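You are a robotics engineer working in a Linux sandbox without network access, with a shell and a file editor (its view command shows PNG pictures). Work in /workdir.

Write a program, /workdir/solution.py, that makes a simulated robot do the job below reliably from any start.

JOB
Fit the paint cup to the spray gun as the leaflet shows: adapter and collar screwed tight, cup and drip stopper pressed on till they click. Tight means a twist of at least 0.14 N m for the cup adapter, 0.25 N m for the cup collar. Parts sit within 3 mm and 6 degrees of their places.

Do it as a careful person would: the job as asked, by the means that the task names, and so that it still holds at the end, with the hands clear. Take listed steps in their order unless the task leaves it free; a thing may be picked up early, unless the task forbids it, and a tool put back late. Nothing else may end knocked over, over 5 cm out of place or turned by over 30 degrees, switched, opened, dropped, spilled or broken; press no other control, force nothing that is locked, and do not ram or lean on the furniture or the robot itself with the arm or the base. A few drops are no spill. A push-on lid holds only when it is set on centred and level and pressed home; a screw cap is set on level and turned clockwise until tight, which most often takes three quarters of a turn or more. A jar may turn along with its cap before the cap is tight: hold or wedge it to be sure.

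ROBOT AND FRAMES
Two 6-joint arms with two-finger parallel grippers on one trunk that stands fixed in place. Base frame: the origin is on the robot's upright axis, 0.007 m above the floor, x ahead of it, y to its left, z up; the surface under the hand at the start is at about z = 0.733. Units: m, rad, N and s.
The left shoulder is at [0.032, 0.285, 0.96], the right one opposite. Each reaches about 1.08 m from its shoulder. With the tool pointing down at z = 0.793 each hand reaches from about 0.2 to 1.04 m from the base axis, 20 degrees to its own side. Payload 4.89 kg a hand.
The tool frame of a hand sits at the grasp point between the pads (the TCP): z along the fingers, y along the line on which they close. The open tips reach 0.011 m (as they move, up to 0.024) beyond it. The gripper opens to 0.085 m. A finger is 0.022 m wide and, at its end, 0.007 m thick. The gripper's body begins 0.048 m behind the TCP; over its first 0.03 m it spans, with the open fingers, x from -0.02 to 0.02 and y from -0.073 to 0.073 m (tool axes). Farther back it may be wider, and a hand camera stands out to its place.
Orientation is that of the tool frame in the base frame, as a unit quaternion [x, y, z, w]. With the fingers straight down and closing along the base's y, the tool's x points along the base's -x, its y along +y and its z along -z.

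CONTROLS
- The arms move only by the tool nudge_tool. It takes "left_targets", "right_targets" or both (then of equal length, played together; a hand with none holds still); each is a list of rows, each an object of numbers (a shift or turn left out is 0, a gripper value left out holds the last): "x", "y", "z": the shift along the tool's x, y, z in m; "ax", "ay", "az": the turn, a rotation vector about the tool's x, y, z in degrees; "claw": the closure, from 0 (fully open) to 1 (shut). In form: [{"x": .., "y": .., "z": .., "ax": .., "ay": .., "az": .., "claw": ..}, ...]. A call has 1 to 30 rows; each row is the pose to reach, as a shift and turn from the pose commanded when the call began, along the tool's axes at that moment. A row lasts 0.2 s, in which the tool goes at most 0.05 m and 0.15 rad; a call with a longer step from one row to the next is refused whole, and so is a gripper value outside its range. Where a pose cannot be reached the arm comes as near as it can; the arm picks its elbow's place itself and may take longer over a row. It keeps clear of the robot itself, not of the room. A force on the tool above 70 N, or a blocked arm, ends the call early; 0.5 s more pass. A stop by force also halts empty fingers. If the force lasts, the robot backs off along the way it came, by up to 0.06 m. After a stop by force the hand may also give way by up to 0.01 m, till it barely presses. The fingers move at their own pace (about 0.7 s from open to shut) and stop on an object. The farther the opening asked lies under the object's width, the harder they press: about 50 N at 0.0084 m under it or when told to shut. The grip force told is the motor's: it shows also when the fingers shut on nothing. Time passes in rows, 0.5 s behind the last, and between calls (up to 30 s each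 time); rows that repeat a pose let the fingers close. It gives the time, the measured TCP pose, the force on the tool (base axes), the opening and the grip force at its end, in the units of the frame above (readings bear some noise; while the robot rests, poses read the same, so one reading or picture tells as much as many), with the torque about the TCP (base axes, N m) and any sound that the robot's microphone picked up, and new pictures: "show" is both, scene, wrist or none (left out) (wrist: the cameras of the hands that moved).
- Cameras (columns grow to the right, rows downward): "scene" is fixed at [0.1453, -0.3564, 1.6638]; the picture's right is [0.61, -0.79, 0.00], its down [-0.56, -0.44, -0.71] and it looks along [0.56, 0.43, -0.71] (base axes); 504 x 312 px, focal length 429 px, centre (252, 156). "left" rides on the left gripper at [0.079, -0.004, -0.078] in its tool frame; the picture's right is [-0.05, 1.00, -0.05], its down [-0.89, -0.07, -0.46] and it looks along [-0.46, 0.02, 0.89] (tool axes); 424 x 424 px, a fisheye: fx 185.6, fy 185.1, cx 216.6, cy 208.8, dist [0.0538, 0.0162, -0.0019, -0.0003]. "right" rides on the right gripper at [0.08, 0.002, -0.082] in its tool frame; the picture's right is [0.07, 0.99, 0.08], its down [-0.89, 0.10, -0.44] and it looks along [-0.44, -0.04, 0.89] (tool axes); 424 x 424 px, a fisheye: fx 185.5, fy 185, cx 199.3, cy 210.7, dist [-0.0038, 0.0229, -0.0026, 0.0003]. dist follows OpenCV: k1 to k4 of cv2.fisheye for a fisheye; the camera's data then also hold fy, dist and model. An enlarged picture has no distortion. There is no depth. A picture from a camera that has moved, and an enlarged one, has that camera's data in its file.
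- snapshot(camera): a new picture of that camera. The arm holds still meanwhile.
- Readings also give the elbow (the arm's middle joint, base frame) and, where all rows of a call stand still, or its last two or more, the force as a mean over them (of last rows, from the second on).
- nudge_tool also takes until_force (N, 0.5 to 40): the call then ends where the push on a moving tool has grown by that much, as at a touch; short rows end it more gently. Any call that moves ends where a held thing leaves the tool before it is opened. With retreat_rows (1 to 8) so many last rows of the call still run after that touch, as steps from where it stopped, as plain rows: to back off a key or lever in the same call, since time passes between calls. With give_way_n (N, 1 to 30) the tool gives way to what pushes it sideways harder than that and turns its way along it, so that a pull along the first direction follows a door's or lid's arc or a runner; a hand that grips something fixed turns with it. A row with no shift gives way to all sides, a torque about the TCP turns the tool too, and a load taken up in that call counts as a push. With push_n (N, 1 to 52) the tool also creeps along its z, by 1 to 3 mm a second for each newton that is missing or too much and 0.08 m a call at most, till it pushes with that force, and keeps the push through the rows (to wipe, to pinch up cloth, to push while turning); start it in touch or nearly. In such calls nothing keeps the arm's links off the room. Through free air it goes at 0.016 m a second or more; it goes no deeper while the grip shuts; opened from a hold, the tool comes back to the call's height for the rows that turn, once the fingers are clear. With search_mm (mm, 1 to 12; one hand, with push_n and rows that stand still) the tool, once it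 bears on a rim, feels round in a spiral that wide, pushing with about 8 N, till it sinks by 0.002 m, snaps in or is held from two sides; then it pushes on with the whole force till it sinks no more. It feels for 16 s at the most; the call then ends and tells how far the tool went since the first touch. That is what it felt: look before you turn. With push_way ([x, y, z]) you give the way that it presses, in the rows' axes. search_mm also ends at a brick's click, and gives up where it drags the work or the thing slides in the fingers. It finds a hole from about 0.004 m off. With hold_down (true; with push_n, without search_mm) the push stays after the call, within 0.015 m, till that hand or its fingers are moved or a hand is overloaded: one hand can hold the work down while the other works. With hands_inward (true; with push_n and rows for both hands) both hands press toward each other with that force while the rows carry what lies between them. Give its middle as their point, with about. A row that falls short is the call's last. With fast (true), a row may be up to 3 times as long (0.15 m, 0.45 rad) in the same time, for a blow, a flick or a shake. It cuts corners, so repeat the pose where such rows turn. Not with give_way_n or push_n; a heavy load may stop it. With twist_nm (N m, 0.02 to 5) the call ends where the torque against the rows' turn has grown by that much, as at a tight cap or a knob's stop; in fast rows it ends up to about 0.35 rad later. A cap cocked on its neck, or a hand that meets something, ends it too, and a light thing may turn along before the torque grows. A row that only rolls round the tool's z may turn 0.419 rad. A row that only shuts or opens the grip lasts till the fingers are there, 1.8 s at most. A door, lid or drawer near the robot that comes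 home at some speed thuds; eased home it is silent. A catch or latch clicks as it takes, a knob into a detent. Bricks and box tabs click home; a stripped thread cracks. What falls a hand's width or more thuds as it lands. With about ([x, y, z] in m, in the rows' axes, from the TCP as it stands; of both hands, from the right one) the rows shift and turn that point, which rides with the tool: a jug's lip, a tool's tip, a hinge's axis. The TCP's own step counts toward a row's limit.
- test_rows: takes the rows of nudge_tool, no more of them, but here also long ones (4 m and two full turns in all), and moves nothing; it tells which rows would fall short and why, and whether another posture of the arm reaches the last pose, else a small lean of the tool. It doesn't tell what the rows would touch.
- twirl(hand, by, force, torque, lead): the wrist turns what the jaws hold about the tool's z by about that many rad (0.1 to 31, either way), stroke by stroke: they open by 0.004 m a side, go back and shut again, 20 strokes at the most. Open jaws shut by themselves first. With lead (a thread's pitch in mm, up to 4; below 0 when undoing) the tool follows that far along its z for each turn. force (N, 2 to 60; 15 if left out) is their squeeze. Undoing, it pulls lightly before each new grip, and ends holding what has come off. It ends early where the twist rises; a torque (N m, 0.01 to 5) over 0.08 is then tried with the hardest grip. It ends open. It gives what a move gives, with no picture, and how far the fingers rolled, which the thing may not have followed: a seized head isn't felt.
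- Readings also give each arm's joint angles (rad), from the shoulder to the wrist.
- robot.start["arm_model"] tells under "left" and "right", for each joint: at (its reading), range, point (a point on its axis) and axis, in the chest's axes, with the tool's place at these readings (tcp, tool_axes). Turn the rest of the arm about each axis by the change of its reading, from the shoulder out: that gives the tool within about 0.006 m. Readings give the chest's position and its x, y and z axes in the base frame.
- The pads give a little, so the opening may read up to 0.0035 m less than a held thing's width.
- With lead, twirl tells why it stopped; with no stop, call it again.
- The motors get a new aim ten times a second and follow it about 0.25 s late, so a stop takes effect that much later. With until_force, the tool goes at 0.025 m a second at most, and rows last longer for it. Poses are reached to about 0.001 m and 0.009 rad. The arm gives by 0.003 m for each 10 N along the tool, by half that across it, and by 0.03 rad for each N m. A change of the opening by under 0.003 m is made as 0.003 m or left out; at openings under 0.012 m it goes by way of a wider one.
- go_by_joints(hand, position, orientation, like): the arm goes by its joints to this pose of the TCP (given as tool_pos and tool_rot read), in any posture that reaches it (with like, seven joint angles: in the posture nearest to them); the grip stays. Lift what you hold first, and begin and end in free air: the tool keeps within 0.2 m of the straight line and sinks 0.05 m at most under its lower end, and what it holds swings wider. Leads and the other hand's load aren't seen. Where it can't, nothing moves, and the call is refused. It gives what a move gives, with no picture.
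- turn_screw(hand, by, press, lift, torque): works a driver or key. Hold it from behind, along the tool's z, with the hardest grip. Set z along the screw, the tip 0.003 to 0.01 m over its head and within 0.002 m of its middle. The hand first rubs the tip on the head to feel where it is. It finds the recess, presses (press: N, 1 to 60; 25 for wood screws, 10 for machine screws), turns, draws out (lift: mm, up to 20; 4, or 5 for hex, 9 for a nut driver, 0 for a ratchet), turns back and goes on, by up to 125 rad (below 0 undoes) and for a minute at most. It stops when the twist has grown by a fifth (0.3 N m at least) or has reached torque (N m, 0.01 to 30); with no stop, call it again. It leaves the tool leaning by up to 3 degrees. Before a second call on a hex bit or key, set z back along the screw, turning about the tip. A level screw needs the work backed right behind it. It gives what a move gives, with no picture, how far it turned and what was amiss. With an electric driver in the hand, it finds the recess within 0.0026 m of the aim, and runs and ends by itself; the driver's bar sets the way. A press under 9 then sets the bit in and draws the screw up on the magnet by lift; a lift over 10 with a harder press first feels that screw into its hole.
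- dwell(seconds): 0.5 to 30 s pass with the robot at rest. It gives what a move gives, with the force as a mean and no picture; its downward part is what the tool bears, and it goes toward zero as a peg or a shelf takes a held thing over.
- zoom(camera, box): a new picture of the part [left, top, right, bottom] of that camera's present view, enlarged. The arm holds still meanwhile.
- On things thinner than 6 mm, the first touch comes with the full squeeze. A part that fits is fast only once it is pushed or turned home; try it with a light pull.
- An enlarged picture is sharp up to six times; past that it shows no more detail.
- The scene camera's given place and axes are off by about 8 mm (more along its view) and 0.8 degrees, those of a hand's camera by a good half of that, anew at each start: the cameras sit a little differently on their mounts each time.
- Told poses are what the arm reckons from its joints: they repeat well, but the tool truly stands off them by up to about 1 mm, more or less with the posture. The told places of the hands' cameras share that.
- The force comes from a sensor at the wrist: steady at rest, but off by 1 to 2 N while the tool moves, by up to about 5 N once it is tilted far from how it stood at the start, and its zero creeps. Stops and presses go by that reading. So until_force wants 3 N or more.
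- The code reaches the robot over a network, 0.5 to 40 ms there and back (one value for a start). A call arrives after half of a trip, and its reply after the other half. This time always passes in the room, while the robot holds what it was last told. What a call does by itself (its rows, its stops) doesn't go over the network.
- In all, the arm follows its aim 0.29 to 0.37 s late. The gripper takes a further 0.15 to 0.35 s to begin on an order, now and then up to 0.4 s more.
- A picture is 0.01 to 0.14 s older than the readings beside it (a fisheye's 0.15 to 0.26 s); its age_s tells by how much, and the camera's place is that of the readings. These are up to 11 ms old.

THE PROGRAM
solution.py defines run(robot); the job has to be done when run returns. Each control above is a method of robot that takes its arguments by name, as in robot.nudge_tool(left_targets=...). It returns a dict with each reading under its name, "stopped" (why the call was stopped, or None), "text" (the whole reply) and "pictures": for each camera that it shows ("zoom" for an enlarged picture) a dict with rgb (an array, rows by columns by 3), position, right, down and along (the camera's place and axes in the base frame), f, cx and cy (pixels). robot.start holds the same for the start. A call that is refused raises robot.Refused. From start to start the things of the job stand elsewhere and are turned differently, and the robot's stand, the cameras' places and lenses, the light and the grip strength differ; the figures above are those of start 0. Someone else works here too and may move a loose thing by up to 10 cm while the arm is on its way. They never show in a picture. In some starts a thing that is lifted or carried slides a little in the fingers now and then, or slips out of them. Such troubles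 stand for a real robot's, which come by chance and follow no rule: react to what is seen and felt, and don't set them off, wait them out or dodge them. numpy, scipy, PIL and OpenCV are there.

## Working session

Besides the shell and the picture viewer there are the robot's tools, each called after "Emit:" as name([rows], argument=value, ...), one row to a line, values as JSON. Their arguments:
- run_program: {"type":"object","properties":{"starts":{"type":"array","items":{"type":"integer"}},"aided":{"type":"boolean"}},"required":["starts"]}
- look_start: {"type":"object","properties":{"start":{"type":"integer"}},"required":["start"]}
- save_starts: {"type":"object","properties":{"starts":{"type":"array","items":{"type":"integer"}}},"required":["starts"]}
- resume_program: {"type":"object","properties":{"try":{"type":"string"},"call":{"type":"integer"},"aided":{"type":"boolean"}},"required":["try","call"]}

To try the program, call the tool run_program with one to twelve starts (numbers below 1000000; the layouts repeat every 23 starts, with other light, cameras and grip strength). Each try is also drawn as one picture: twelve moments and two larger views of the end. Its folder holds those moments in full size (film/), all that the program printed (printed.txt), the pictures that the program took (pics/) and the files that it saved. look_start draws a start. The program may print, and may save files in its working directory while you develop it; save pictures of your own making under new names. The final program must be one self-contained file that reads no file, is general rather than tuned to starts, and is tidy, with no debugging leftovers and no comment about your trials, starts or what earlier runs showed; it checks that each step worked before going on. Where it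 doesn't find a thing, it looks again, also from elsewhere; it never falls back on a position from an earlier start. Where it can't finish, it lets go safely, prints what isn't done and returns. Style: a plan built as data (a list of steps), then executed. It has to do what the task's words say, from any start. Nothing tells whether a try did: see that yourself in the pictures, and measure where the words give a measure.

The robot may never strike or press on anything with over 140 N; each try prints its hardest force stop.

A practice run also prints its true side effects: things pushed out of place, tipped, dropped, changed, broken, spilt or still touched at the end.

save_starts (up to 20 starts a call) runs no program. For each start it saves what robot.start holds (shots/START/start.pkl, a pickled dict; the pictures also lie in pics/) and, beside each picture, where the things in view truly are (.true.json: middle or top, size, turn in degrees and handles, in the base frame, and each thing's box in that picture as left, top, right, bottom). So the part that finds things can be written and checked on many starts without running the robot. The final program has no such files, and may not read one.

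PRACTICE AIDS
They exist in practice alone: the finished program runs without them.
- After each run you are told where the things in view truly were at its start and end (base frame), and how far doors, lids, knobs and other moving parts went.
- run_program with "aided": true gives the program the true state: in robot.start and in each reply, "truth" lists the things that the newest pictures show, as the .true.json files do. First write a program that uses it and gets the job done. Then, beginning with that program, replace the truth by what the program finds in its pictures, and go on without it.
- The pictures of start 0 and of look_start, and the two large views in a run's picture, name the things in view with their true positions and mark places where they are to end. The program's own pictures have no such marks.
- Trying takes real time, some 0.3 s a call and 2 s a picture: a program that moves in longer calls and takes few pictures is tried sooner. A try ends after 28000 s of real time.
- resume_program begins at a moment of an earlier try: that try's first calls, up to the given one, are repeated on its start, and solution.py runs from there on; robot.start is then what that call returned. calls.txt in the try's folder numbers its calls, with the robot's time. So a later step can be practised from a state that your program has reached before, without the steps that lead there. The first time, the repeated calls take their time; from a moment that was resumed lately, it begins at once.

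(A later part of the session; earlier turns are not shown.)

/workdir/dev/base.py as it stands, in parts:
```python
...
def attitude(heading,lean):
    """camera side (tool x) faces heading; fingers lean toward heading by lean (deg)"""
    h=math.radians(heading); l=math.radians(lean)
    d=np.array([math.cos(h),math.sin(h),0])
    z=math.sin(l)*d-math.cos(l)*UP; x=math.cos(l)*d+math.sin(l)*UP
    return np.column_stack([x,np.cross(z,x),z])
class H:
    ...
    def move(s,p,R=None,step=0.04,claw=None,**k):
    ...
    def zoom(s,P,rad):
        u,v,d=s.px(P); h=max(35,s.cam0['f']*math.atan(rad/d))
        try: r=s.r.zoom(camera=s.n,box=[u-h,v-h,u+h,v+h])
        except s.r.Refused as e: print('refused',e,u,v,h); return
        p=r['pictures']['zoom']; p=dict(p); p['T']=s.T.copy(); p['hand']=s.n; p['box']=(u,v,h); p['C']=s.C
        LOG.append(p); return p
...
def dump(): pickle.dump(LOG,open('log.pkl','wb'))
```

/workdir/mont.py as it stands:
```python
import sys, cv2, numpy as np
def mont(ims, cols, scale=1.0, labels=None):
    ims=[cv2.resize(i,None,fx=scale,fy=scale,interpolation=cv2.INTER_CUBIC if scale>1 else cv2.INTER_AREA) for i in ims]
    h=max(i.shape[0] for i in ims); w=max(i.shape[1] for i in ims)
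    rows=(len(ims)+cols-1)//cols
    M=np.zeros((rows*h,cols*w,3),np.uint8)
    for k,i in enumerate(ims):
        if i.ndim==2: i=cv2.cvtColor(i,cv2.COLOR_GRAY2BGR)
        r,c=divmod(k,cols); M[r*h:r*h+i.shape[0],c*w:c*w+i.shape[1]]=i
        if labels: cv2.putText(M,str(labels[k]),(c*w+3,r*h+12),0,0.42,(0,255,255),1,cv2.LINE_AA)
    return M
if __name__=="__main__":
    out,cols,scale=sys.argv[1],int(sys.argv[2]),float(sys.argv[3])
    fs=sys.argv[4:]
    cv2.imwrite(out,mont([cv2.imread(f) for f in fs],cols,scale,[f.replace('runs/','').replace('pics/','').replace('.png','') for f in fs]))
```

View /workdir/tmp/a.png

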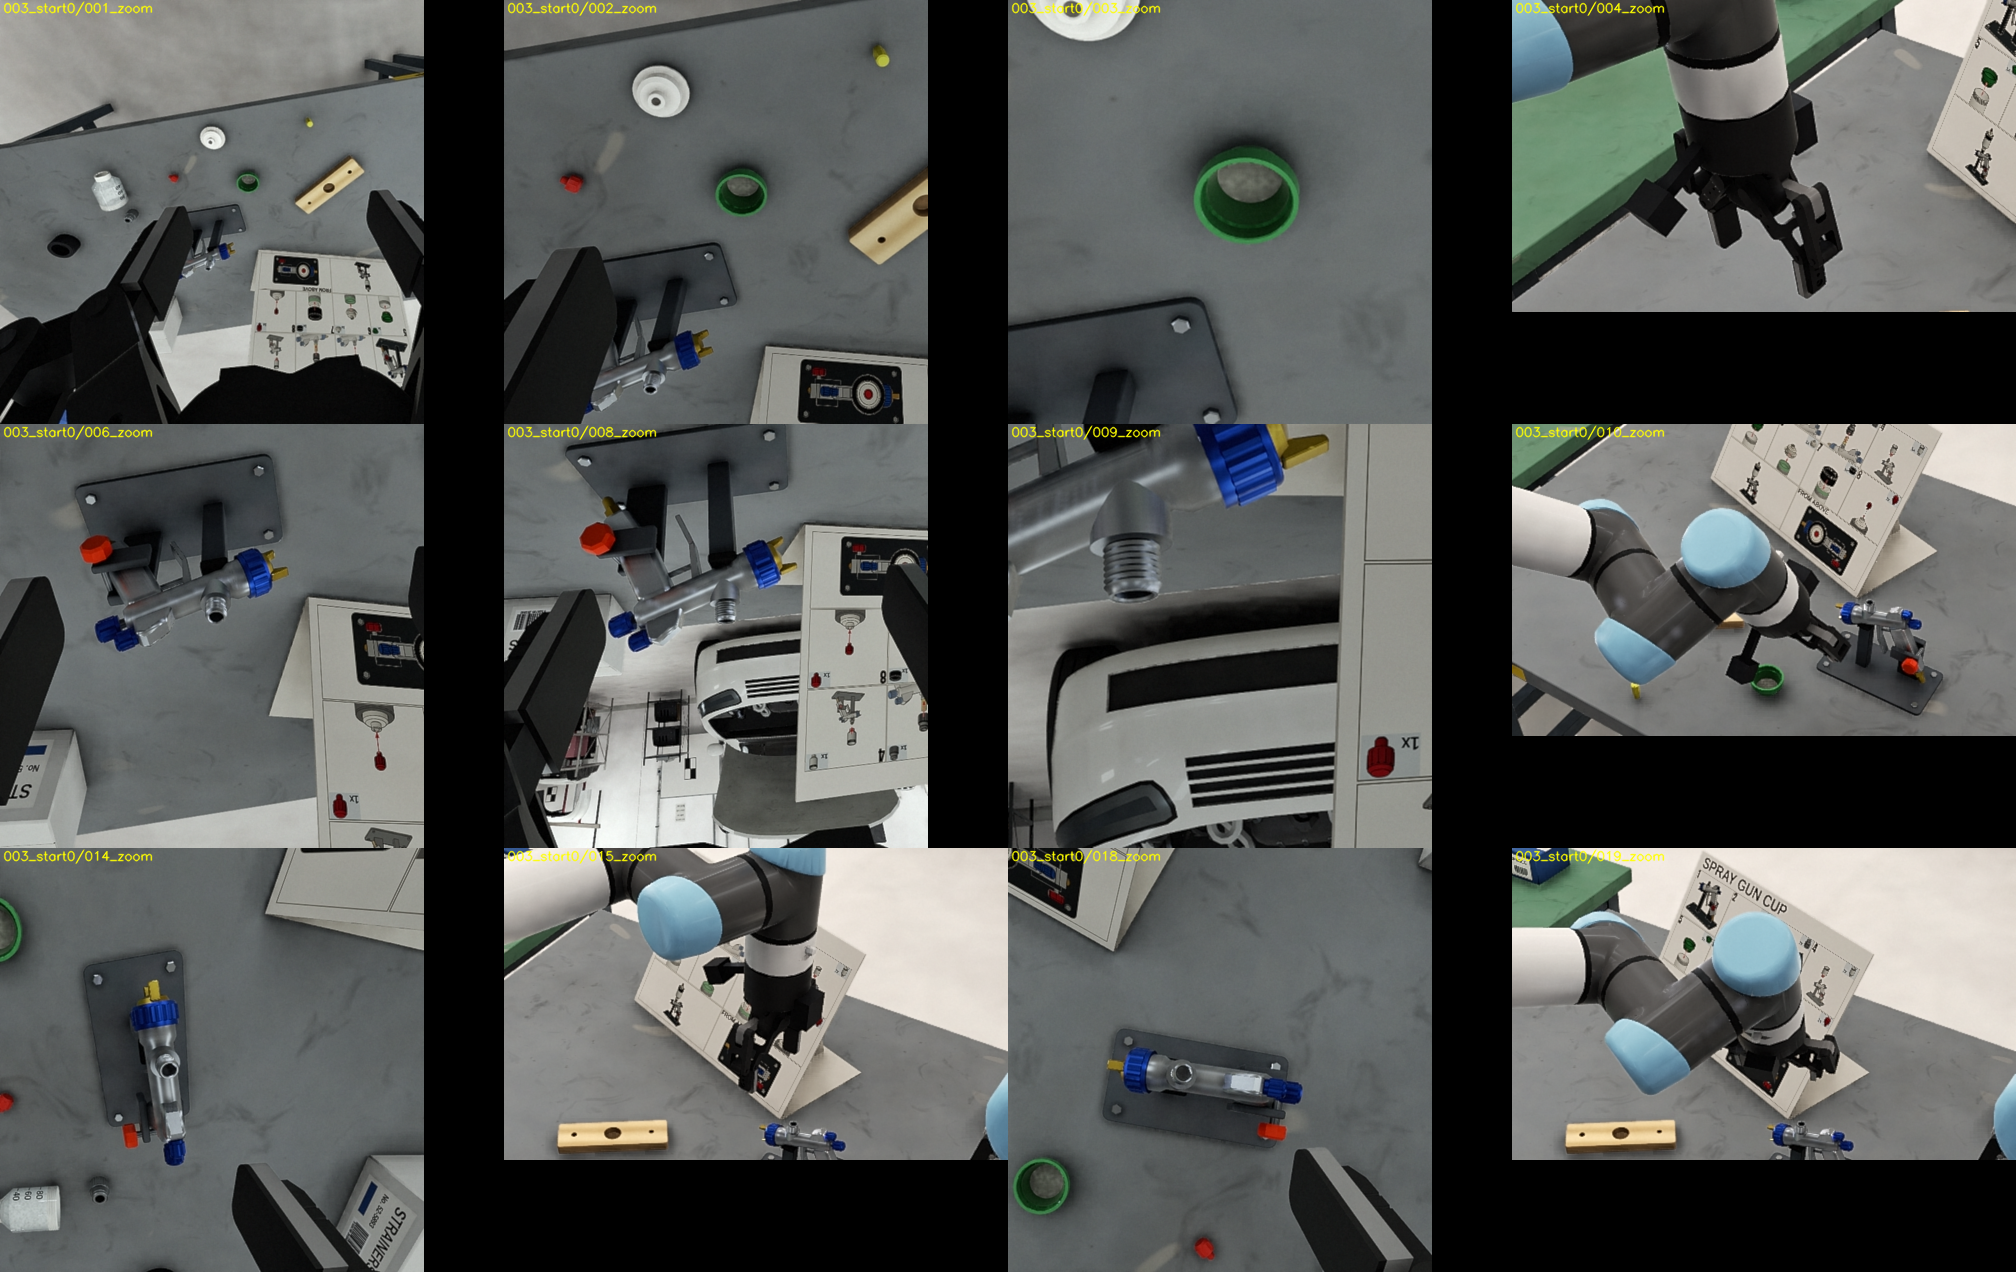

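```bash
cd /workdir; cat > tmp/t.py <<'EOF'
import json,glob,pickle,numpy as np,cv2
np.set_printoptions(precision=3,suppress=True,linewidth=200)
L=pickle.load(open('runs/003_start0/log.pkl','rb'))
def ray(p,u,v):
    d=np.array(p['along'])+(u-p['cx'])/p['f']*np.array(p['right'])+(v-p['cy'])/p['f']*np.array(p['down']); return np.array(p['position']),d/np.linalg.norm(d)
def tri(rs):
    A=sum(np.eye(3)-np.outer(d,d) for o,d in rs); b=sum((np.eye(3)-np.outer(d,d))@o for o,d in rs); return np.linalg.solve(A,b)
v=[L[3],L[4],L[6],L[7]]
for n,px in dict(inlet=[(216,192),(221,195),(169,221),(175,225)],cap=[(254,148),(253,138),(156,168),(130,222)],knob=[(96,125),(93,115),(130,287),(264,283)],rear=[(108,205),(118,201),(174,300),(273,242)]).items():
    print(n,tri([ray(p,*q) for p,q in zip(v,px)]))
for s in range(20):
    d=pickle.load(open(f'shots/{s}/start.pkl','rb'))
    p=d['pictures']['scene']; im=p['rgb'].astype(float)
    m=((im[...,2]>2.0*im[...,0]+8)&(im[...,2]>1.45*im[...,1]+5)).astype(np.uint8)
    n,lab,st,c=cv2.connectedComponentsWithStats(m)
    out=[]
    for i in range(1,n):
        o,dd=ray(p,*c[i]); P=o+dd*(0.845-o[2])/dd[2]
        if 0.6<P[0]<1.0 and abs(P[1])<0.45 and st[i,4]>5: out.append((P[:2],int(st[i,4])))
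    out.sort(key=lambda t:-t[0][1]); P=out[0][0]-[0,0.03]
    print(s,out, 'reach',np.hypot(P[0]-.06,P[1]-.42).round(3),np.hypot(P[0]-.06,P[1]+.42).round(3))
EOF
python3 tmp/t.py
```

```text
inlet [0.85  0.035 0.864]
cap [0.848 0.062 0.828]
knob [ 0.83  -0.049  0.809]
rear [ 0.857 -0.032  0.859]
0 [(array([0.846, 0.07 ]), 38), (array([ 0.887, -0.009]), 31)] reach 0.873 0.911
1 [(array([ 0.986, -0.159]), 10), (array([ 0.814, -0.208]), 28), (array([ 0.973, -0.228]), 10), (array([ 0.816, -0.283]), 53)] reach 1.108 0.955
2 [(array([0.925, 0.121]), 23)] reach 0.925 1.005
3 [(array([ 0.855, -0.174]), 6), (array([ 0.855, -0.234]), 64)] reach 1.011 0.824
4 [(array([ 0.816, -0.207]), 94), (array([ 0.986, -0.311]), 27), (array([ 0.803, -0.312]), 40), (array([ 0.982, -0.375]), 7)] reach 1.002 0.778
5 [(array([ 0.882, -0.12 ]), 52), (array([ 0.884, -0.257]), 12)] reach 1.001 0.865
6 [(array([0.981, 0.267]), 14), (array([0.848, 0.225]), 65), (array([0.881, 0.111]), 26)] reach 0.939 1.131
7 [(array([ 0.85 , -0.024]), 74), (array([ 0.842, -0.153]), 27)] reach 0.921 0.87
8 [(array([ 0.838, -0.066]), 28), (array([ 0.843, -0.147]), 51)] reach 0.934 0.843
9 [(array([0.946, 0.138]), 22), (array([0.941, 0.072]), 7), (array([0.82 , 0.059]), 70), (array([ 0.837, -0.048]), 27)] reach 0.939 1.031
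10 [(array([ 0.916, -0.335]), 32)] reach 1.162 0.858
11 [(array([0.847, 0.004]), 30), (array([ 0.852, -0.119]), 9)] reach 0.905 0.88
12 [(array([ 0.892, -0.039]), 85), (array([ 0.913, -0.173]), 29)] reach 0.965 0.903
13 [(array([ 0.831, -0.103]), 74), (array([ 0.952, -0.144]), 25), (array([ 0.828, -0.207]), 30), (array([ 0.947, -0.216]), 10)] reach 0.949 0.823
14 [(array([0.928, 0.414]), 19), (array([0.783, 0.334]), 53), (array([0.825, 0.255]), 69)] reach 0.868 1.183
15 [(array([0.83 , 0.107]), 9), (array([0.854, 0.052]), 45)] reach 0.843 0.917
16 [(array([0.945, 0.322]), 42), (array([0.927, 0.252]), 12), (array([0.841, 0.126]), 47), (array([ 0.868, -0.011]), 10)] reach 0.894 1.135
17 [(array([0.87 , 0.138]), 15), (array([0.898, 0.077]), 40)] reach 0.868 0.967
18 [(array([0.993, 0.329]), 23), (array([0.819, 0.289]), 56), (array([0.862, 0.212]), 78)] reach 0.941 1.178
19 [(array([0.83 , 0.169]), 16), (array([0.845, 0.089]), 36)] reach 0.819 0.951
```

```bash
cd /workdir; cat >> dev/base.py <<'EOF'
def aim(h,P,heading,lean,dist,ang=40):
    """put the camera dist from P, with P at ang degrees from tool z"""
    R=attitude(heading,lean); a=math.radians(ang)
    p=np.array(P)-R@(h.C[:3,3]+dist*np.array([-math.sin(a),0,math.cos(a)]))
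    return p,R
EOF
cat dev/base.py > solution.py; cat >> solution.py <<'EOF'
def run(robot):
    L=H(robot,'left'); R=H(robot,'right')
    tr={t['name']:t for t in robot.start['truth']}
    def go(h,P,hd,lean,dist,rad,ang=40):
        p,Q=aim(h,P,hd,lean,dist,ang); print(p)
        c=h.cmd[:3,3]
        h.move([c[0],c[1],max(c[2],0.93)]); h.move([p[0],p[1],max(p[2],0.93)],Q); h.move(p,Q); h.zoom(P,rad)
    for h,n,hd in ((L,'inlet strainer',180),(L,'cup lid',180),(L,'cup sieve',150),(L,'drip stopper',150),(R,'cup collar',200),(R,'paint cup',270),(R,'cup adapter',270)):
        t=tr[n]; rad=max(t['size'])*0.7
        go(h,t['centre'],hd,-35,0.22,rad,25)
        go(h,t['centre'],hd,0,0.17,rad,35)
        go(h,t['centre'],hd,0,0.17,rad,0)
        if n=='drip stopper':
            h.move([0.65,0,1.0]); h.move([0.55,0.35,1.05])
    dump()
EOF
```

```text
(no output)
```

Emit:
run_program(starts=[0], aided=true)

```text
start 0: the program ran to its end; ended at 95 s after 86 calls; force stops 0; side effects: none; picture: runs/004_start0/film.png
truly, at the start (base frame, m): inlet strainer middle [0.605, 0.255, 0.748], turned -6.0 degrees; cup sieve middle [0.733, 0.122, 0.744], turned -141.0 degrees; cup lid middle [0.627, 0.064, 0.748], turned 128.0 degrees; cup adapter middle [0.804, -0.157, 0.746], turned 171.0 degrees; paint cup middle [0.719, -0.166, 0.757], turned -2.0 degrees; cup collar middle [0.88, -0.342, 0.745], turned -22.0 degrees; drip stopper middle [0.713, -0.038, 0.74], turned -125.0 degrees; cup holder middle [0.766, 0.301, 0.741], turned -49.0 degrees
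truly, at the end (base frame, m): inlet strainer middle [0.605, 0.255, 0.748], turned -6.0 degrees; cup sieve middle [0.733, 0.122, 0.744], turned -141.0 degrees; cup lid middle [0.627, 0.064, 0.748], turned 128.0 degrees; cup adapter middle [0.804, -0.157, 0.746], turned 171.0 degrees; paint cup middle [0.719, -0.166, 0.757], turned -2.0 degrees; cup collar middle [0.88, -0.342, 0.745], turned -22.0 degrees; drip stopper middle [0.713, -0.038, 0.74], turned -125.0 degrees; cup holder middle [0.766, 0.301, 0.741], turned -49.0 degrees; supply box middle [1.183, -0.225, 0.78], turned -95.0 degrees
moved err [ 0.2394  0.2472 -0.3   ] 0.28 [-0.216  0.529  0.     1.731  2.794  1.253 -0.482]
right moved err [0.4412 0.5835 0.6   ] 0.22 [-0.079  0.826  0.     0.937  1.763  1.573 -0.431]
right moved err [-0.0588  0.5835 -0.2508] 0.32 [-0.079  0.937  0.     1.077  2.012  1.573 -0.433]
[ 0.9561 -0.3168  0.8324]
right moved err [0.3412 0.4835 0.2   ] 0.32 [-0.079  0.826  0.     0.941  1.766  1.573 -0.433]
right moved err [-2.2863  0.2338 -0.8   ] 0.44 [-0.035  1.271  0.     0.08   1.356  1.569 -0.387]
right moved err [-0.6863  0.6338  0.1051] 0.28 [-0.035  1.23   0.     0.41   1.639  1.567 -0.387]
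[ 0.7214 -0.2435  0.8453]
right moved err [-1.6863  0.5338 -0.4   ] 0.28 [-0.035  1.295  0.     0.03   1.33   1.567 -0.387]
right moved err [0.2254 0.927  0.7   ] 0.08 [-0.145  0.51   0.     1.573  1.983  0.967 -1.747]
right moved err [-0.3746  0.527   0.0197] 0.24 [-0.147  0.625  0.     1.642  2.162  0.967 -1.747]
[ 0.7214 -0.1834  0.8137]
right moved err [-0.5746  0.627   0.2   ] 0.21 [-0.147  0.51   0.     1.574  1.983  0.969 -1.745]
right moved err [0.0254 0.0029 0.5   ] 0.23 [ 0.15   0.56   0.     1.398  1.962  1.567 -1.419]
right moved err [-0.1746  0.7029  0.4492] 0.11 [ 0.154  0.696  0.     1.499  2.194  1.571 -1.417]
[ 0.7214 -0.0859  0.8444]
right moved err [-0.1746  0.1029  0.4   ] 0.16 [ 0.152  0.562  0.     1.395  1.955  1.571 -1.417]
right moved err [-0.5746  1.1949 -0.1   ] 0.26 [ 0.288  0.653  0.     1.244  1.894  1.573 -1.281]
right moved err [-0.4746  0.2949  0.5051] 0.11 [ 0.286  0.735  0.     1.335  2.068  1.571 -1.283]
[ 0.8064 -0.2345  0.8343]
right moved err [-0.2746  0.3949 -0.1   ] 0.16 [ 0.286  0.651  0.     1.246  1.897  1.571 -1.283]
right moved err [0.0254 0.727  0.7   ] 0.24 [-0.117  0.7    0.     1.26   1.876  0.962 -1.719]
right moved err [0.2254 0.427  0.3197] 0.25 [-0.117  0.808  0.     1.337  2.061  0.962 -1.719]
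[ 0.8064 -0.1744  0.8027]
right moved err [0.2254 0.427  0.1   ] 0.26 [-0.117  0.7    0.     1.26   1.878  0.963 -1.717]
right moved err [0.1254 0.3029 1.    ] 0.3 [ 0.147  0.763  0.     1.049  1.812  1.567 -1.429]
right moved err [-0.1746  0.3029 -0.0508] 0.41 [ 0.145  0.883  0.     1.178  2.059  1.567 -1.429]
[ 0.8064 -0.0769  0.8334]
right moved err [-0.3746  0.4029  0.3   ] 0.3 [ 0.147  0.763  0.     1.054  1.815  1.567 -1.429]
right moved err [-0.3746  0.6949 -0.3   ] 0.2 [ 0.267  0.866  0.     0.867  1.731  1.569 -1.307]
right moved err [-0.2746  0.5949  0.1051] 0.3 [ 0.267  0.939  0.     0.986  1.923  1.567 -1.309]
```

```bash
cd /workdir; cat > tmp/t.py <<'EOF'
import pickle,cv2,sys
sys.path.insert(0,'.')
from mont import mont
L=pickle.load(open('runs/004_start0/log.pkl','rb'))
o=[3*i for i in range(7)]+[16]+[3*i+1 for i in (0,1,2,3,4,6)]+[17,20]
cv2.imwrite('tmp/a.png',mont([L[i]['rgb'][::-1,::-1,::-1].copy() for i in o],4,1,o))
EOF
python3 tmp/t.py
```

```text
(no output)
```

View /workdir/tmp/a.png

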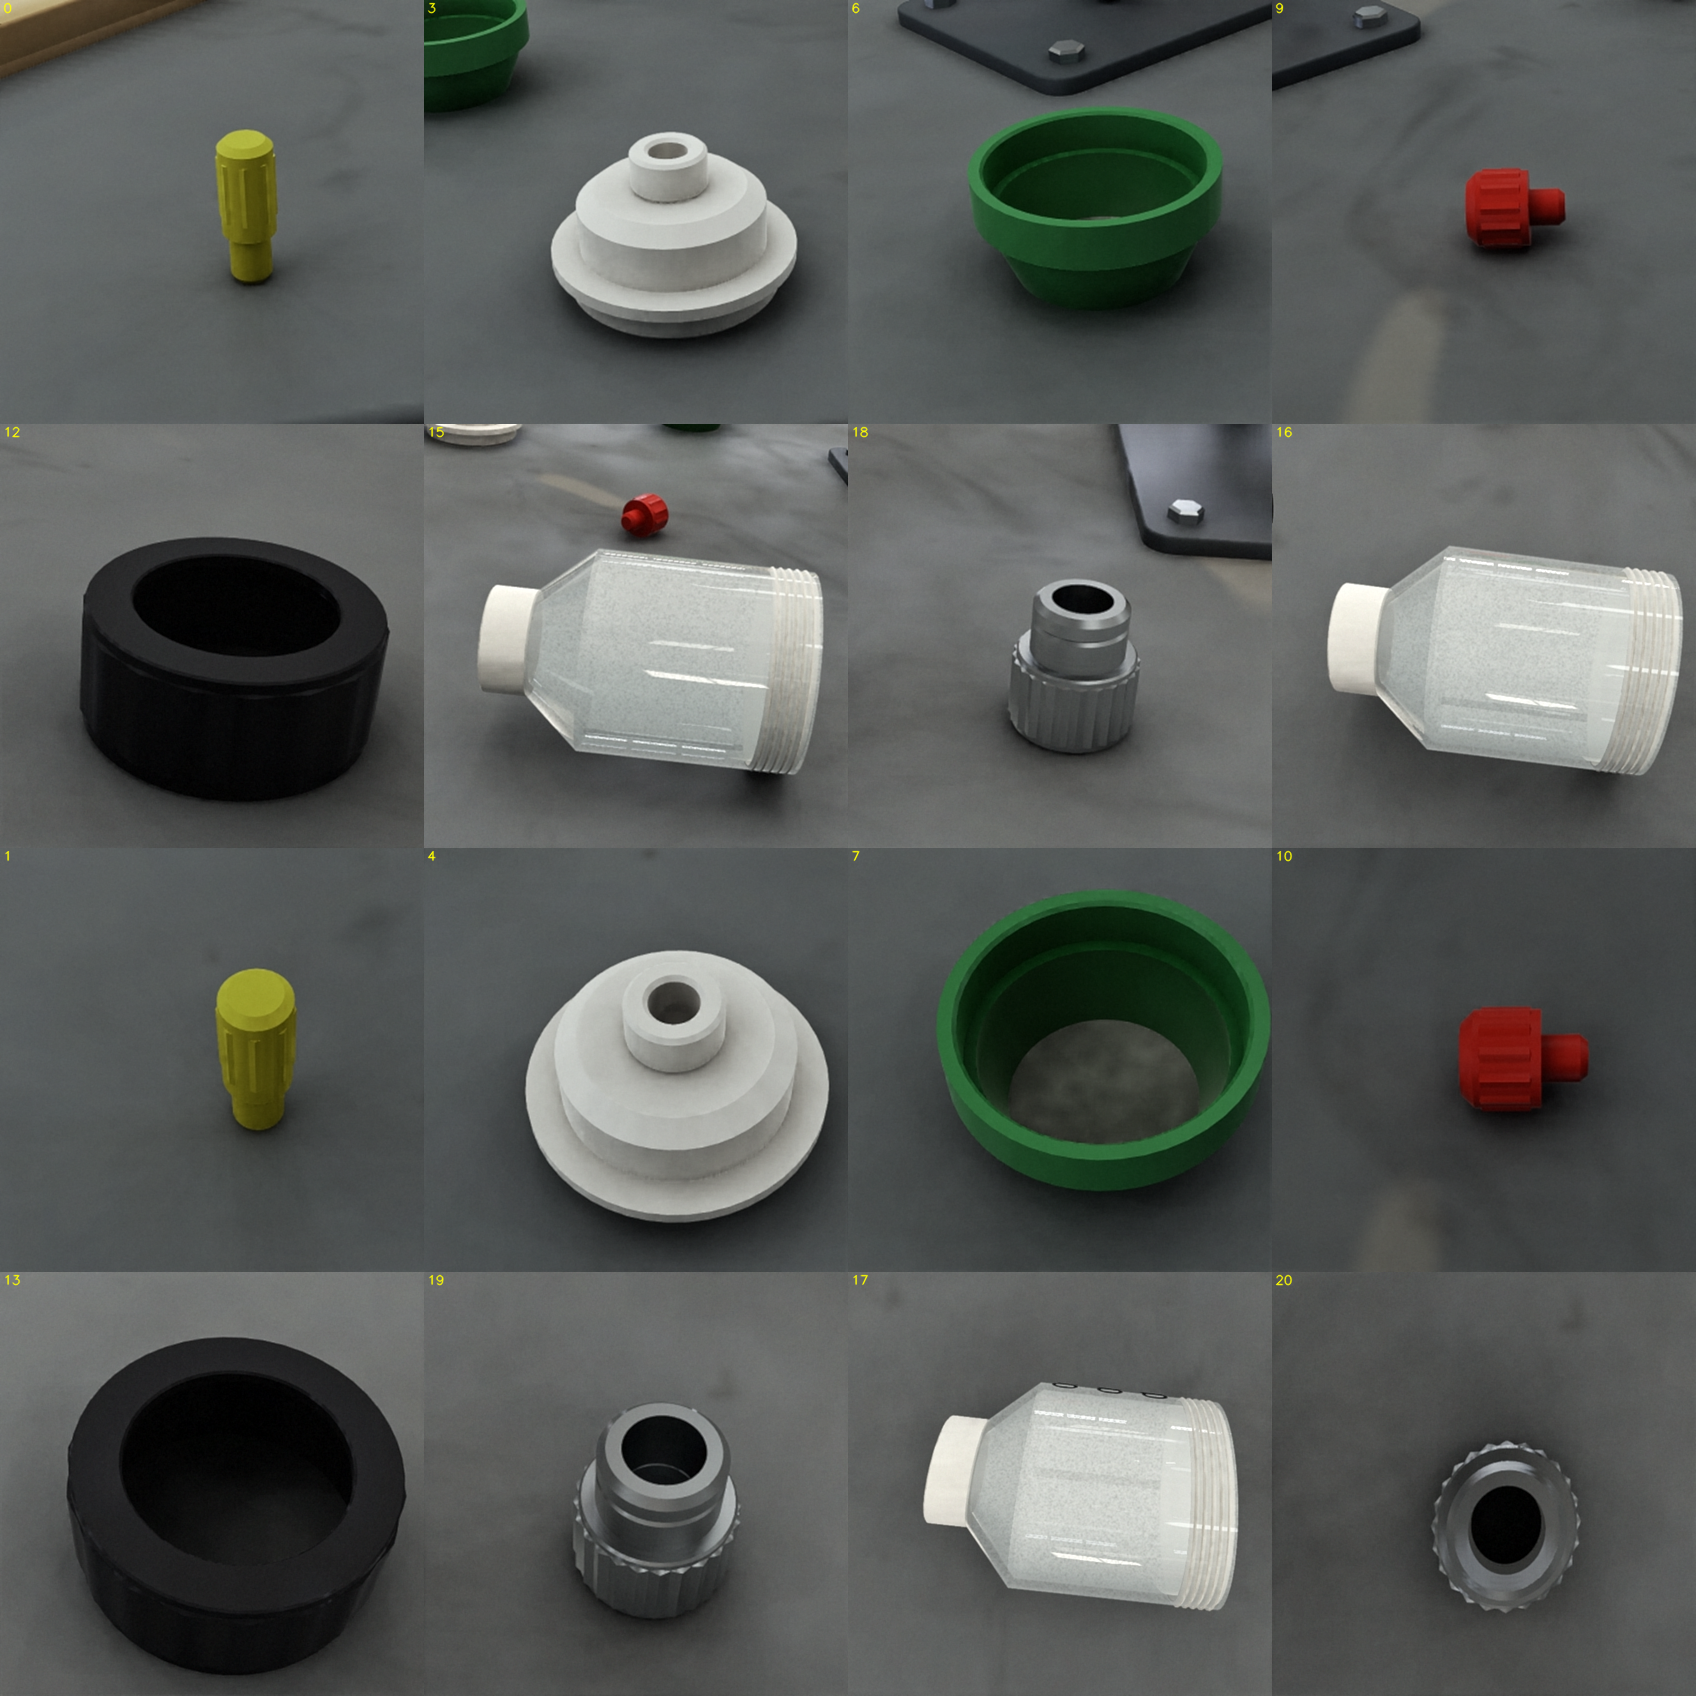

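```bash
cd /workdir; cat > dev/a_geom.py <<'EOF'
import math
from dataclasses import dataclass

import cv2
import numpy as np
from scipy.optimize import least_squares
from scipy.spatial import cKDTree
from scipy.spatial.transform import Rotation

MM = 0.001
DEG = math.pi / 180
UP = np.array([0.0, 0.0, 1.0])


class Setback(Exception):
    """A step did not work this time; it may be tried again."""


# ---------------------------------------------------------------- geometry

def norm(v):
    return np.linalg.norm(v, axis=-1)


def unit(v):
    v = np.asarray(v, float)
    return v / (norm(v)[..., None] + 1e-12)


def level(heading):
    return np.array([math.cos(heading), math.sin(heading), 0.0])


def angle(a, b):
    return math.acos(np.clip(unit(a) @ unit(b), -1, 1))


def rotation(vector):
    return Rotation.from_rotvec(vector).as_matrix()


def frame(axes=np.eye(3), origin=(0, 0, 0)):
    pose = np.eye(4)
    pose[:3, :3], pose[:3, 3] = axes, origin
    return pose


def inverse(pose):
    return frame(pose[:3, :3].T, -pose[:3, :3].T @ pose[:3, 3])


def apply(pose, points):
    return np.asarray(points) @ pose[:3, :3].T + pose[:3, 3]


def shifted(pose, shift):
    return frame(pose[:3, :3], pose[:3, 3] + shift)


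def turned(pose, vector, about):
    turn = rotation(vector)
    return frame(turn, about - turn @ about) @ pose


def turn_between(a, b):
    return Rotation.from_matrix(a[:3, :3].T @ b[:3, :3]).as_rotvec()


def axis_frame(origin, axis):
    """A frame with z along the axis and y level."""
    z = unit(axis)
    y = unit(np.cross(UP, z)) if abs(z[2]) < 0.98 else unit(np.cross(z, [1.0, 0, 0]))
    return frame(np.column_stack([np.cross(y, z), y, z]), origin)


def attitude(heading, lean):
    """Tool axes with the camera toward `heading` and the fingers leaning that way from straight down."""
    out = level(heading)
    x, z = math.cos(lean) * out + math.sin(lean) * UP, math.sin(lean) * out - math.cos(lean) * UP
    return np.column_stack([x, np.cross(z, x), z])


def straight(a, b, step, turn_step=0.12):
    """Evenly spaced poses after a, up to b."""
    turn, shift = turn_between(a, b), b[:3, 3] - a[:3, 3]
    count = max(1, math.ceil(norm(shift) / step), math.ceil(norm(turn) / turn_step))
    return [frame(a[:3, :3] @ rotation(turn * t), a[:3, 3] + shift * t) for t in np.arange(1, count + 1) / count]


def meeting_point(origins, ways):
    """The point nearest to all rays."""
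    across = np.eye(3) - ways[:, :, None] * ways[:, None, :]
    return np.linalg.lstsq(across.sum(0), np.einsum("nij,nj->i", across, origins), rcond=None)[0]


class Arm:
    """Closed-form kinematics of one arm, with the elbow up and the wrist as at the start."""

    def __init__(self, start, name):
        model = start["arm_model"][name]
        point, axis = np.array(model["point"]), np.array(model["axis"])
        self.side = 1 if name == "left" else -1
        self.base = point[0] + start["chest position"]
        self.upper = norm(np.cross(point[3] - point[1], axis[1]))
        self.fore = norm(np.cross(point[4] - point[3], axis[1]))
        self.offset = (point[5] - point[0]) @ axis[1]
        self.link = abs((point[6] - point[5]) @ axis[5])
        self.tool = abs((model["tcp"] - point[5]) @ axis[6])
        self.low, self.high = np.array(model["range"])[[0, 1, 3, 4, 5, 6]].T + [[0.04], [-0.04]]
        self.low[2], self.low[4], self.high[4] = 0.2, 0.4, math.pi - 0.4  # clear of singular postures

    def bearing(self, point):
        return math.atan2(point[1] - self.base[1], point[0] - self.base[0])

    def chain(self, q):
        """The tool's pose, and the corners of the arm from the elbow to the wrist."""
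        out = level(-self.side * q[0])
        across = np.array([-out[1], out[0], 0])
        elbow = self.base + self.upper * (math.sin(q[1]) * out + math.cos(q[1]) * UP)
        first = elbow + self.fore * (math.sin(q[1] + q[2]) * out + math.cos(q[1] + q[2]) * UP)
        second = first + self.offset * across
        pitch = q[1] + q[2] - q[3]
        link = math.cos(pitch) * out - math.sin(pitch) * UP
        under = -math.sin(pitch) * out - math.cos(pitch) * UP
        wrist = second + self.link * link
        z = math.sin(q[4]) * under - self.side * math.cos(q[4]) * across
        aside = math.sin(q[4]) * across + self.side * math.cos(q[4]) * under
        cos, sin = math.cos(q[5]), -self.side * math.sin(q[5])
        axes = np.column_stack([sin * aside - cos * link, cos * aside + sin * link, z])
        return frame(axes, wrist + self.tool * z), np.array([elbow, first, second, wrist])

    def joints(self, pose):
        """The joint angles for a tool pose, or None if it is out of reach."""
        x, z = pose[:3, 0], pose[:3, 2]
        wrist = pose[:3, 3] - self.tool * z - self.base
        radius = math.hypot(wrist[0], wrist[1])
        if radius < 0.25:
            return None
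        heading = math.atan2(wrist[1], wrist[0]) - math.asin(self.offset / radius)
        out = level(heading)
        across = np.array([-out[1], out[0], 0])
        bend = math.acos(max(-1, min(1, -self.side * (z @ across))))
        pitch = math.atan2(-z @ out, -z[2])
        link = math.cos(pitch) * out - math.sin(pitch) * UP
        under = -math.sin(pitch) * out - math.cos(pitch) * UP
        first = wrist - self.link * link
        far, high = first @ out, first[2]
        cos = (far ** 2 + high ** 2 - self.upper ** 2 - self.fore ** 2) / (2 * self.upper * self.fore)
        if abs(cos) > 1:
            return None
        elbow = math.acos(cos)
        lift = math.atan2(far, high) - math.atan2(self.fore * math.sin(elbow), self.upper + self.fore * cos)
        aside = math.sin(bend) * across + self.side * math.cos(bend) * under
        roll = -self.side * math.atan2(x @ aside, -x @ link)
        q = np.array([-self.side * heading, lift, elbow, lift + elbow - pitch, bend, roll])
        return q if self.slack(q) >= 0 else None

    def slack(self, q):
        return min((q - self.low).min(), (self.high - q).min())
EOF
cat > dev/x_collect.py <<'EOF'
import pickle
np.set_printoptions(precision=4,suppress=True,linewidth=200)
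LOG=[]
class H:
    def __init__(s,robot,name):
        s.r=robot; s.n=name; s.upd(robot.start); s.cmd=s.T.copy(); s.arm=Arm(robot.start,name)
        p=robot.start['pictures'][name]; s.cam0=p
        s.C=np.linalg.inv(s.T)@frame(np.column_stack([p['right'],p['down'],p['along']]),p['position'])
    def upd(s,r):
        s.last=r; s.T=frame(Rotation.from_quat(r[s.n+'_tool_rot']).as_matrix(),r[s.n+'_tool_pos']); s.q=np.array(r[s.n+'_joint angles'])[[0,1,3,4,5,6]]
    def play(s,Ts,claw=0):
        for i in range(0,len(Ts),24):
            rows=[]
            for T in Ts[i:i+24]:
                D=inverse(s.cmd)@T; a=np.degrees(Rotation.from_matrix(D[:3,:3]).as_rotvec())
                rows.append(dict(zip(('x','y','z','ax','ay','az','claw'),map(float,(*D[:3,3],*a,claw)))))
            r=s.r.nudge_tool(**{s.n+'_targets':rows}); s.upd(r); s.cmd=T
            if r['stopped']: print('STOP',r['stopped']); s.cmd=s.T
    def go(s,T):
        q1=s.arm.joints(T)
        if q1 is None: print('unreach'); return False
        q0=s.arm.joints(s.cmd); n=2
        while True:
            Ts=[s.arm.chain(q)[0] for q in np.linspace(q0,q1,n)]
            if all(norm(a[:3,3]-b[:3,3])<0.045 and norm(turn_between(a,b))<0.125 for a,b in zip(Ts,Ts[1:])): break
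            n+=1
        s.play(Ts[1:]+[T]); print(s.n,(s.T-T)[:3,3]*1000,s.q-q1); return True
    def px(s,P):
        c=apply(inverse(s.T@s.C),P); p=s.cam0
        rr=math.hypot(c[0],c[1])+1e-12; th=math.atan2(rr,c[2]); k=p['dist']
        d=th*(1+k[0]*th**2+k[1]*th**4+k[2]*th**6+k[3]*th**8)
        return p['cx']+p['f']*d*c[0]/rr,p['cy']+p['fy']*d*c[1]/rr,np.linalg.norm(c)
    def zoom(s,P,rad,tag):
        u,v,d=s.px(P); h=max(35,s.cam0['f']*math.atan(rad/d))
        r=s.r.zoom(camera=s.n,box=[u-h,v-h,u+h,v+h])
        p=dict(r['pictures']['zoom']); p['T']=s.T.copy(); p['hand']=s.n; p['tag']=tag; p['P']=np.array(P); p['gap']=s.last[s.n+'_finger_gap']; p['truth']=r.get('truth'); p['q']=s.q
        LOG.append(p); return p
    def aim(s,P,hd,lean,dist,ang):
        R=attitude(s.arm.bearing(P)+hd*DEG,lean*DEG); a=ang*DEG
        return frame(R,np.array(P)-R@(s.C[:3,3]+dist*np.array([-math.sin(a),0,math.cos(a)])))
def run(robot):
    hs=[H(robot,'left'),H(robot,'right')]
    c=(hs[0].T[1,3]+hs[1].T[1,3])/2
    def park(h): h.go(frame(attitude(math.pi,0),[0.42,0.55*h.arm.side,1.12]))
    park(hs[1])
    for h in hs:
        sd=h.arm.side
        P=np.array([0.74,c+sd*0.15,0.74])
        for hd,lean,dist,ang in ((180,0,0.33,15),(130,30,0.34,15),(90,-15,0.34,10),(40,35,0.36,20),(40,0,0.33,20),(230,30,0.34,15),(270,-15,0.34,10),(320,35,0.36,20),(320,0,0.33,20),(180,-25,0.36,10)):
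            if h.go(h.aim(P,hd,lean,dist,ang)): h.zoom(P,0.11,'cal')
        for dy in (0.1,0.33):
            P=np.array([0.79,c+sd*dy,0.74])
            if h.go(h.aim(P,-sd*35,25,0.45,15)):
                h.zoom(P,0.3,'wide')
                for ex in (-.13,.13):
                    for ey in (-.1,.1): h.zoom(P+[ex,ey,0],0.16,'tile')
        for cl in (0,.3,.6,.85,1):
            h.play([h.cmd],cl); h.zoom(h.T[:3,3],0.09,'fing'); print(cl,h.last[h.n+'_finger_gap'])
        park(h)
    pickle.dump(LOG,open('log.pkl','wb'))
EOF
cat dev/a_geom.py dev/x_collect.py > solution.py
python3 - <<'EOF'
import pickle
exec(open('dev/a_geom.py').read())
st=pickle.load(open('shots/0/start.pkl','rb'))
for n in ('left','right'):
    a=Arm(st,n); print(vars(a))
    q=np.array(st[n+'_joint angles'])[[0,1,3,4,5,6]]
    print(a.chain(q)[0].round(4), st[n+'_tool_pos'])
    q=q+[.1,.2,.1,.5,.4,1]; print(a.joints(a.chain(q)[0])-q)
EOF
```

```text
{'side': 1, 'base': array([0.06  , 0.4201, 0.9599]), 'upper': np.float64(0.42492919237631355), 'fore': np.float64(0.39202330839504795), 'offset': np.float64(-0.13398029), 'link': np.float64(0.0999876), 'tool': np.float64(0.24196899999999996), 'low': array([-2.92706, -1.61806,  0.2    , -1.11192,  0.4    , -3.01433]), 'high': array([2.92706   , 1.91477   , 2.82234   , 4.72475   , 2.74159265,
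       3.01433   ])}
[[-1.0000e+00 -0.0000e+00  0.0000e+00  5.2840e-01]
 [ 0.0000e+00  1.0000e+00  2.0000e-04  1.8750e-01]
 [-0.0000e+00  2.0000e-04 -1.0000e+00  1.0908e+00]
 [ 0.0000e+00  0.0000e+00  0.0000e+00  1.0000e+00]] [0.5282, 0.1867, 1.0905]
[ 1.11022302e-16 -1.38777878e-16  0.00000000e+00  0.00000000e+00
  0.00000000e+00  2.22044605e-16]
{'side': -1, 'base': array([ 0.06  , -0.4199,  0.9599]), 'upper': np.float64(0.4250084878501253), 'fore': np.float64(0.39205715649159184), 'offset': np.float64(0.133992), 'link': np.float64(0.10001374), 'tool': np.float64(0.24203735999999998), 'low': array([-2.92706, -1.61806,  0.2    , -1.11192,  0.4    , -3.01433]), 'high': array([2.92706   , 1.91477   , 2.82234   , 4.72475   , 2.74159265,
       3.01433   ])}
[[-1.0000e+00  1.0000e-03 -1.0000e-04  6.5870e-01]
 [ 1.0000e-03  1.0000e+00 -2.2000e-03 -3.1740e-01]
 [ 1.0000e-04 -2.2000e-03 -1.0000e+00  1.0927e+00]
 [ 0.0000e+00  0.0000e+00  0.0000e+00  1.0000e+00]] [0.6583, -0.3172, 1.0926]
[-1.04083409e-16 -5.55111512e-17  4.44089210e-16  4.44089210e-16
  0.00000000e+00 -2.22044605e-16]
```

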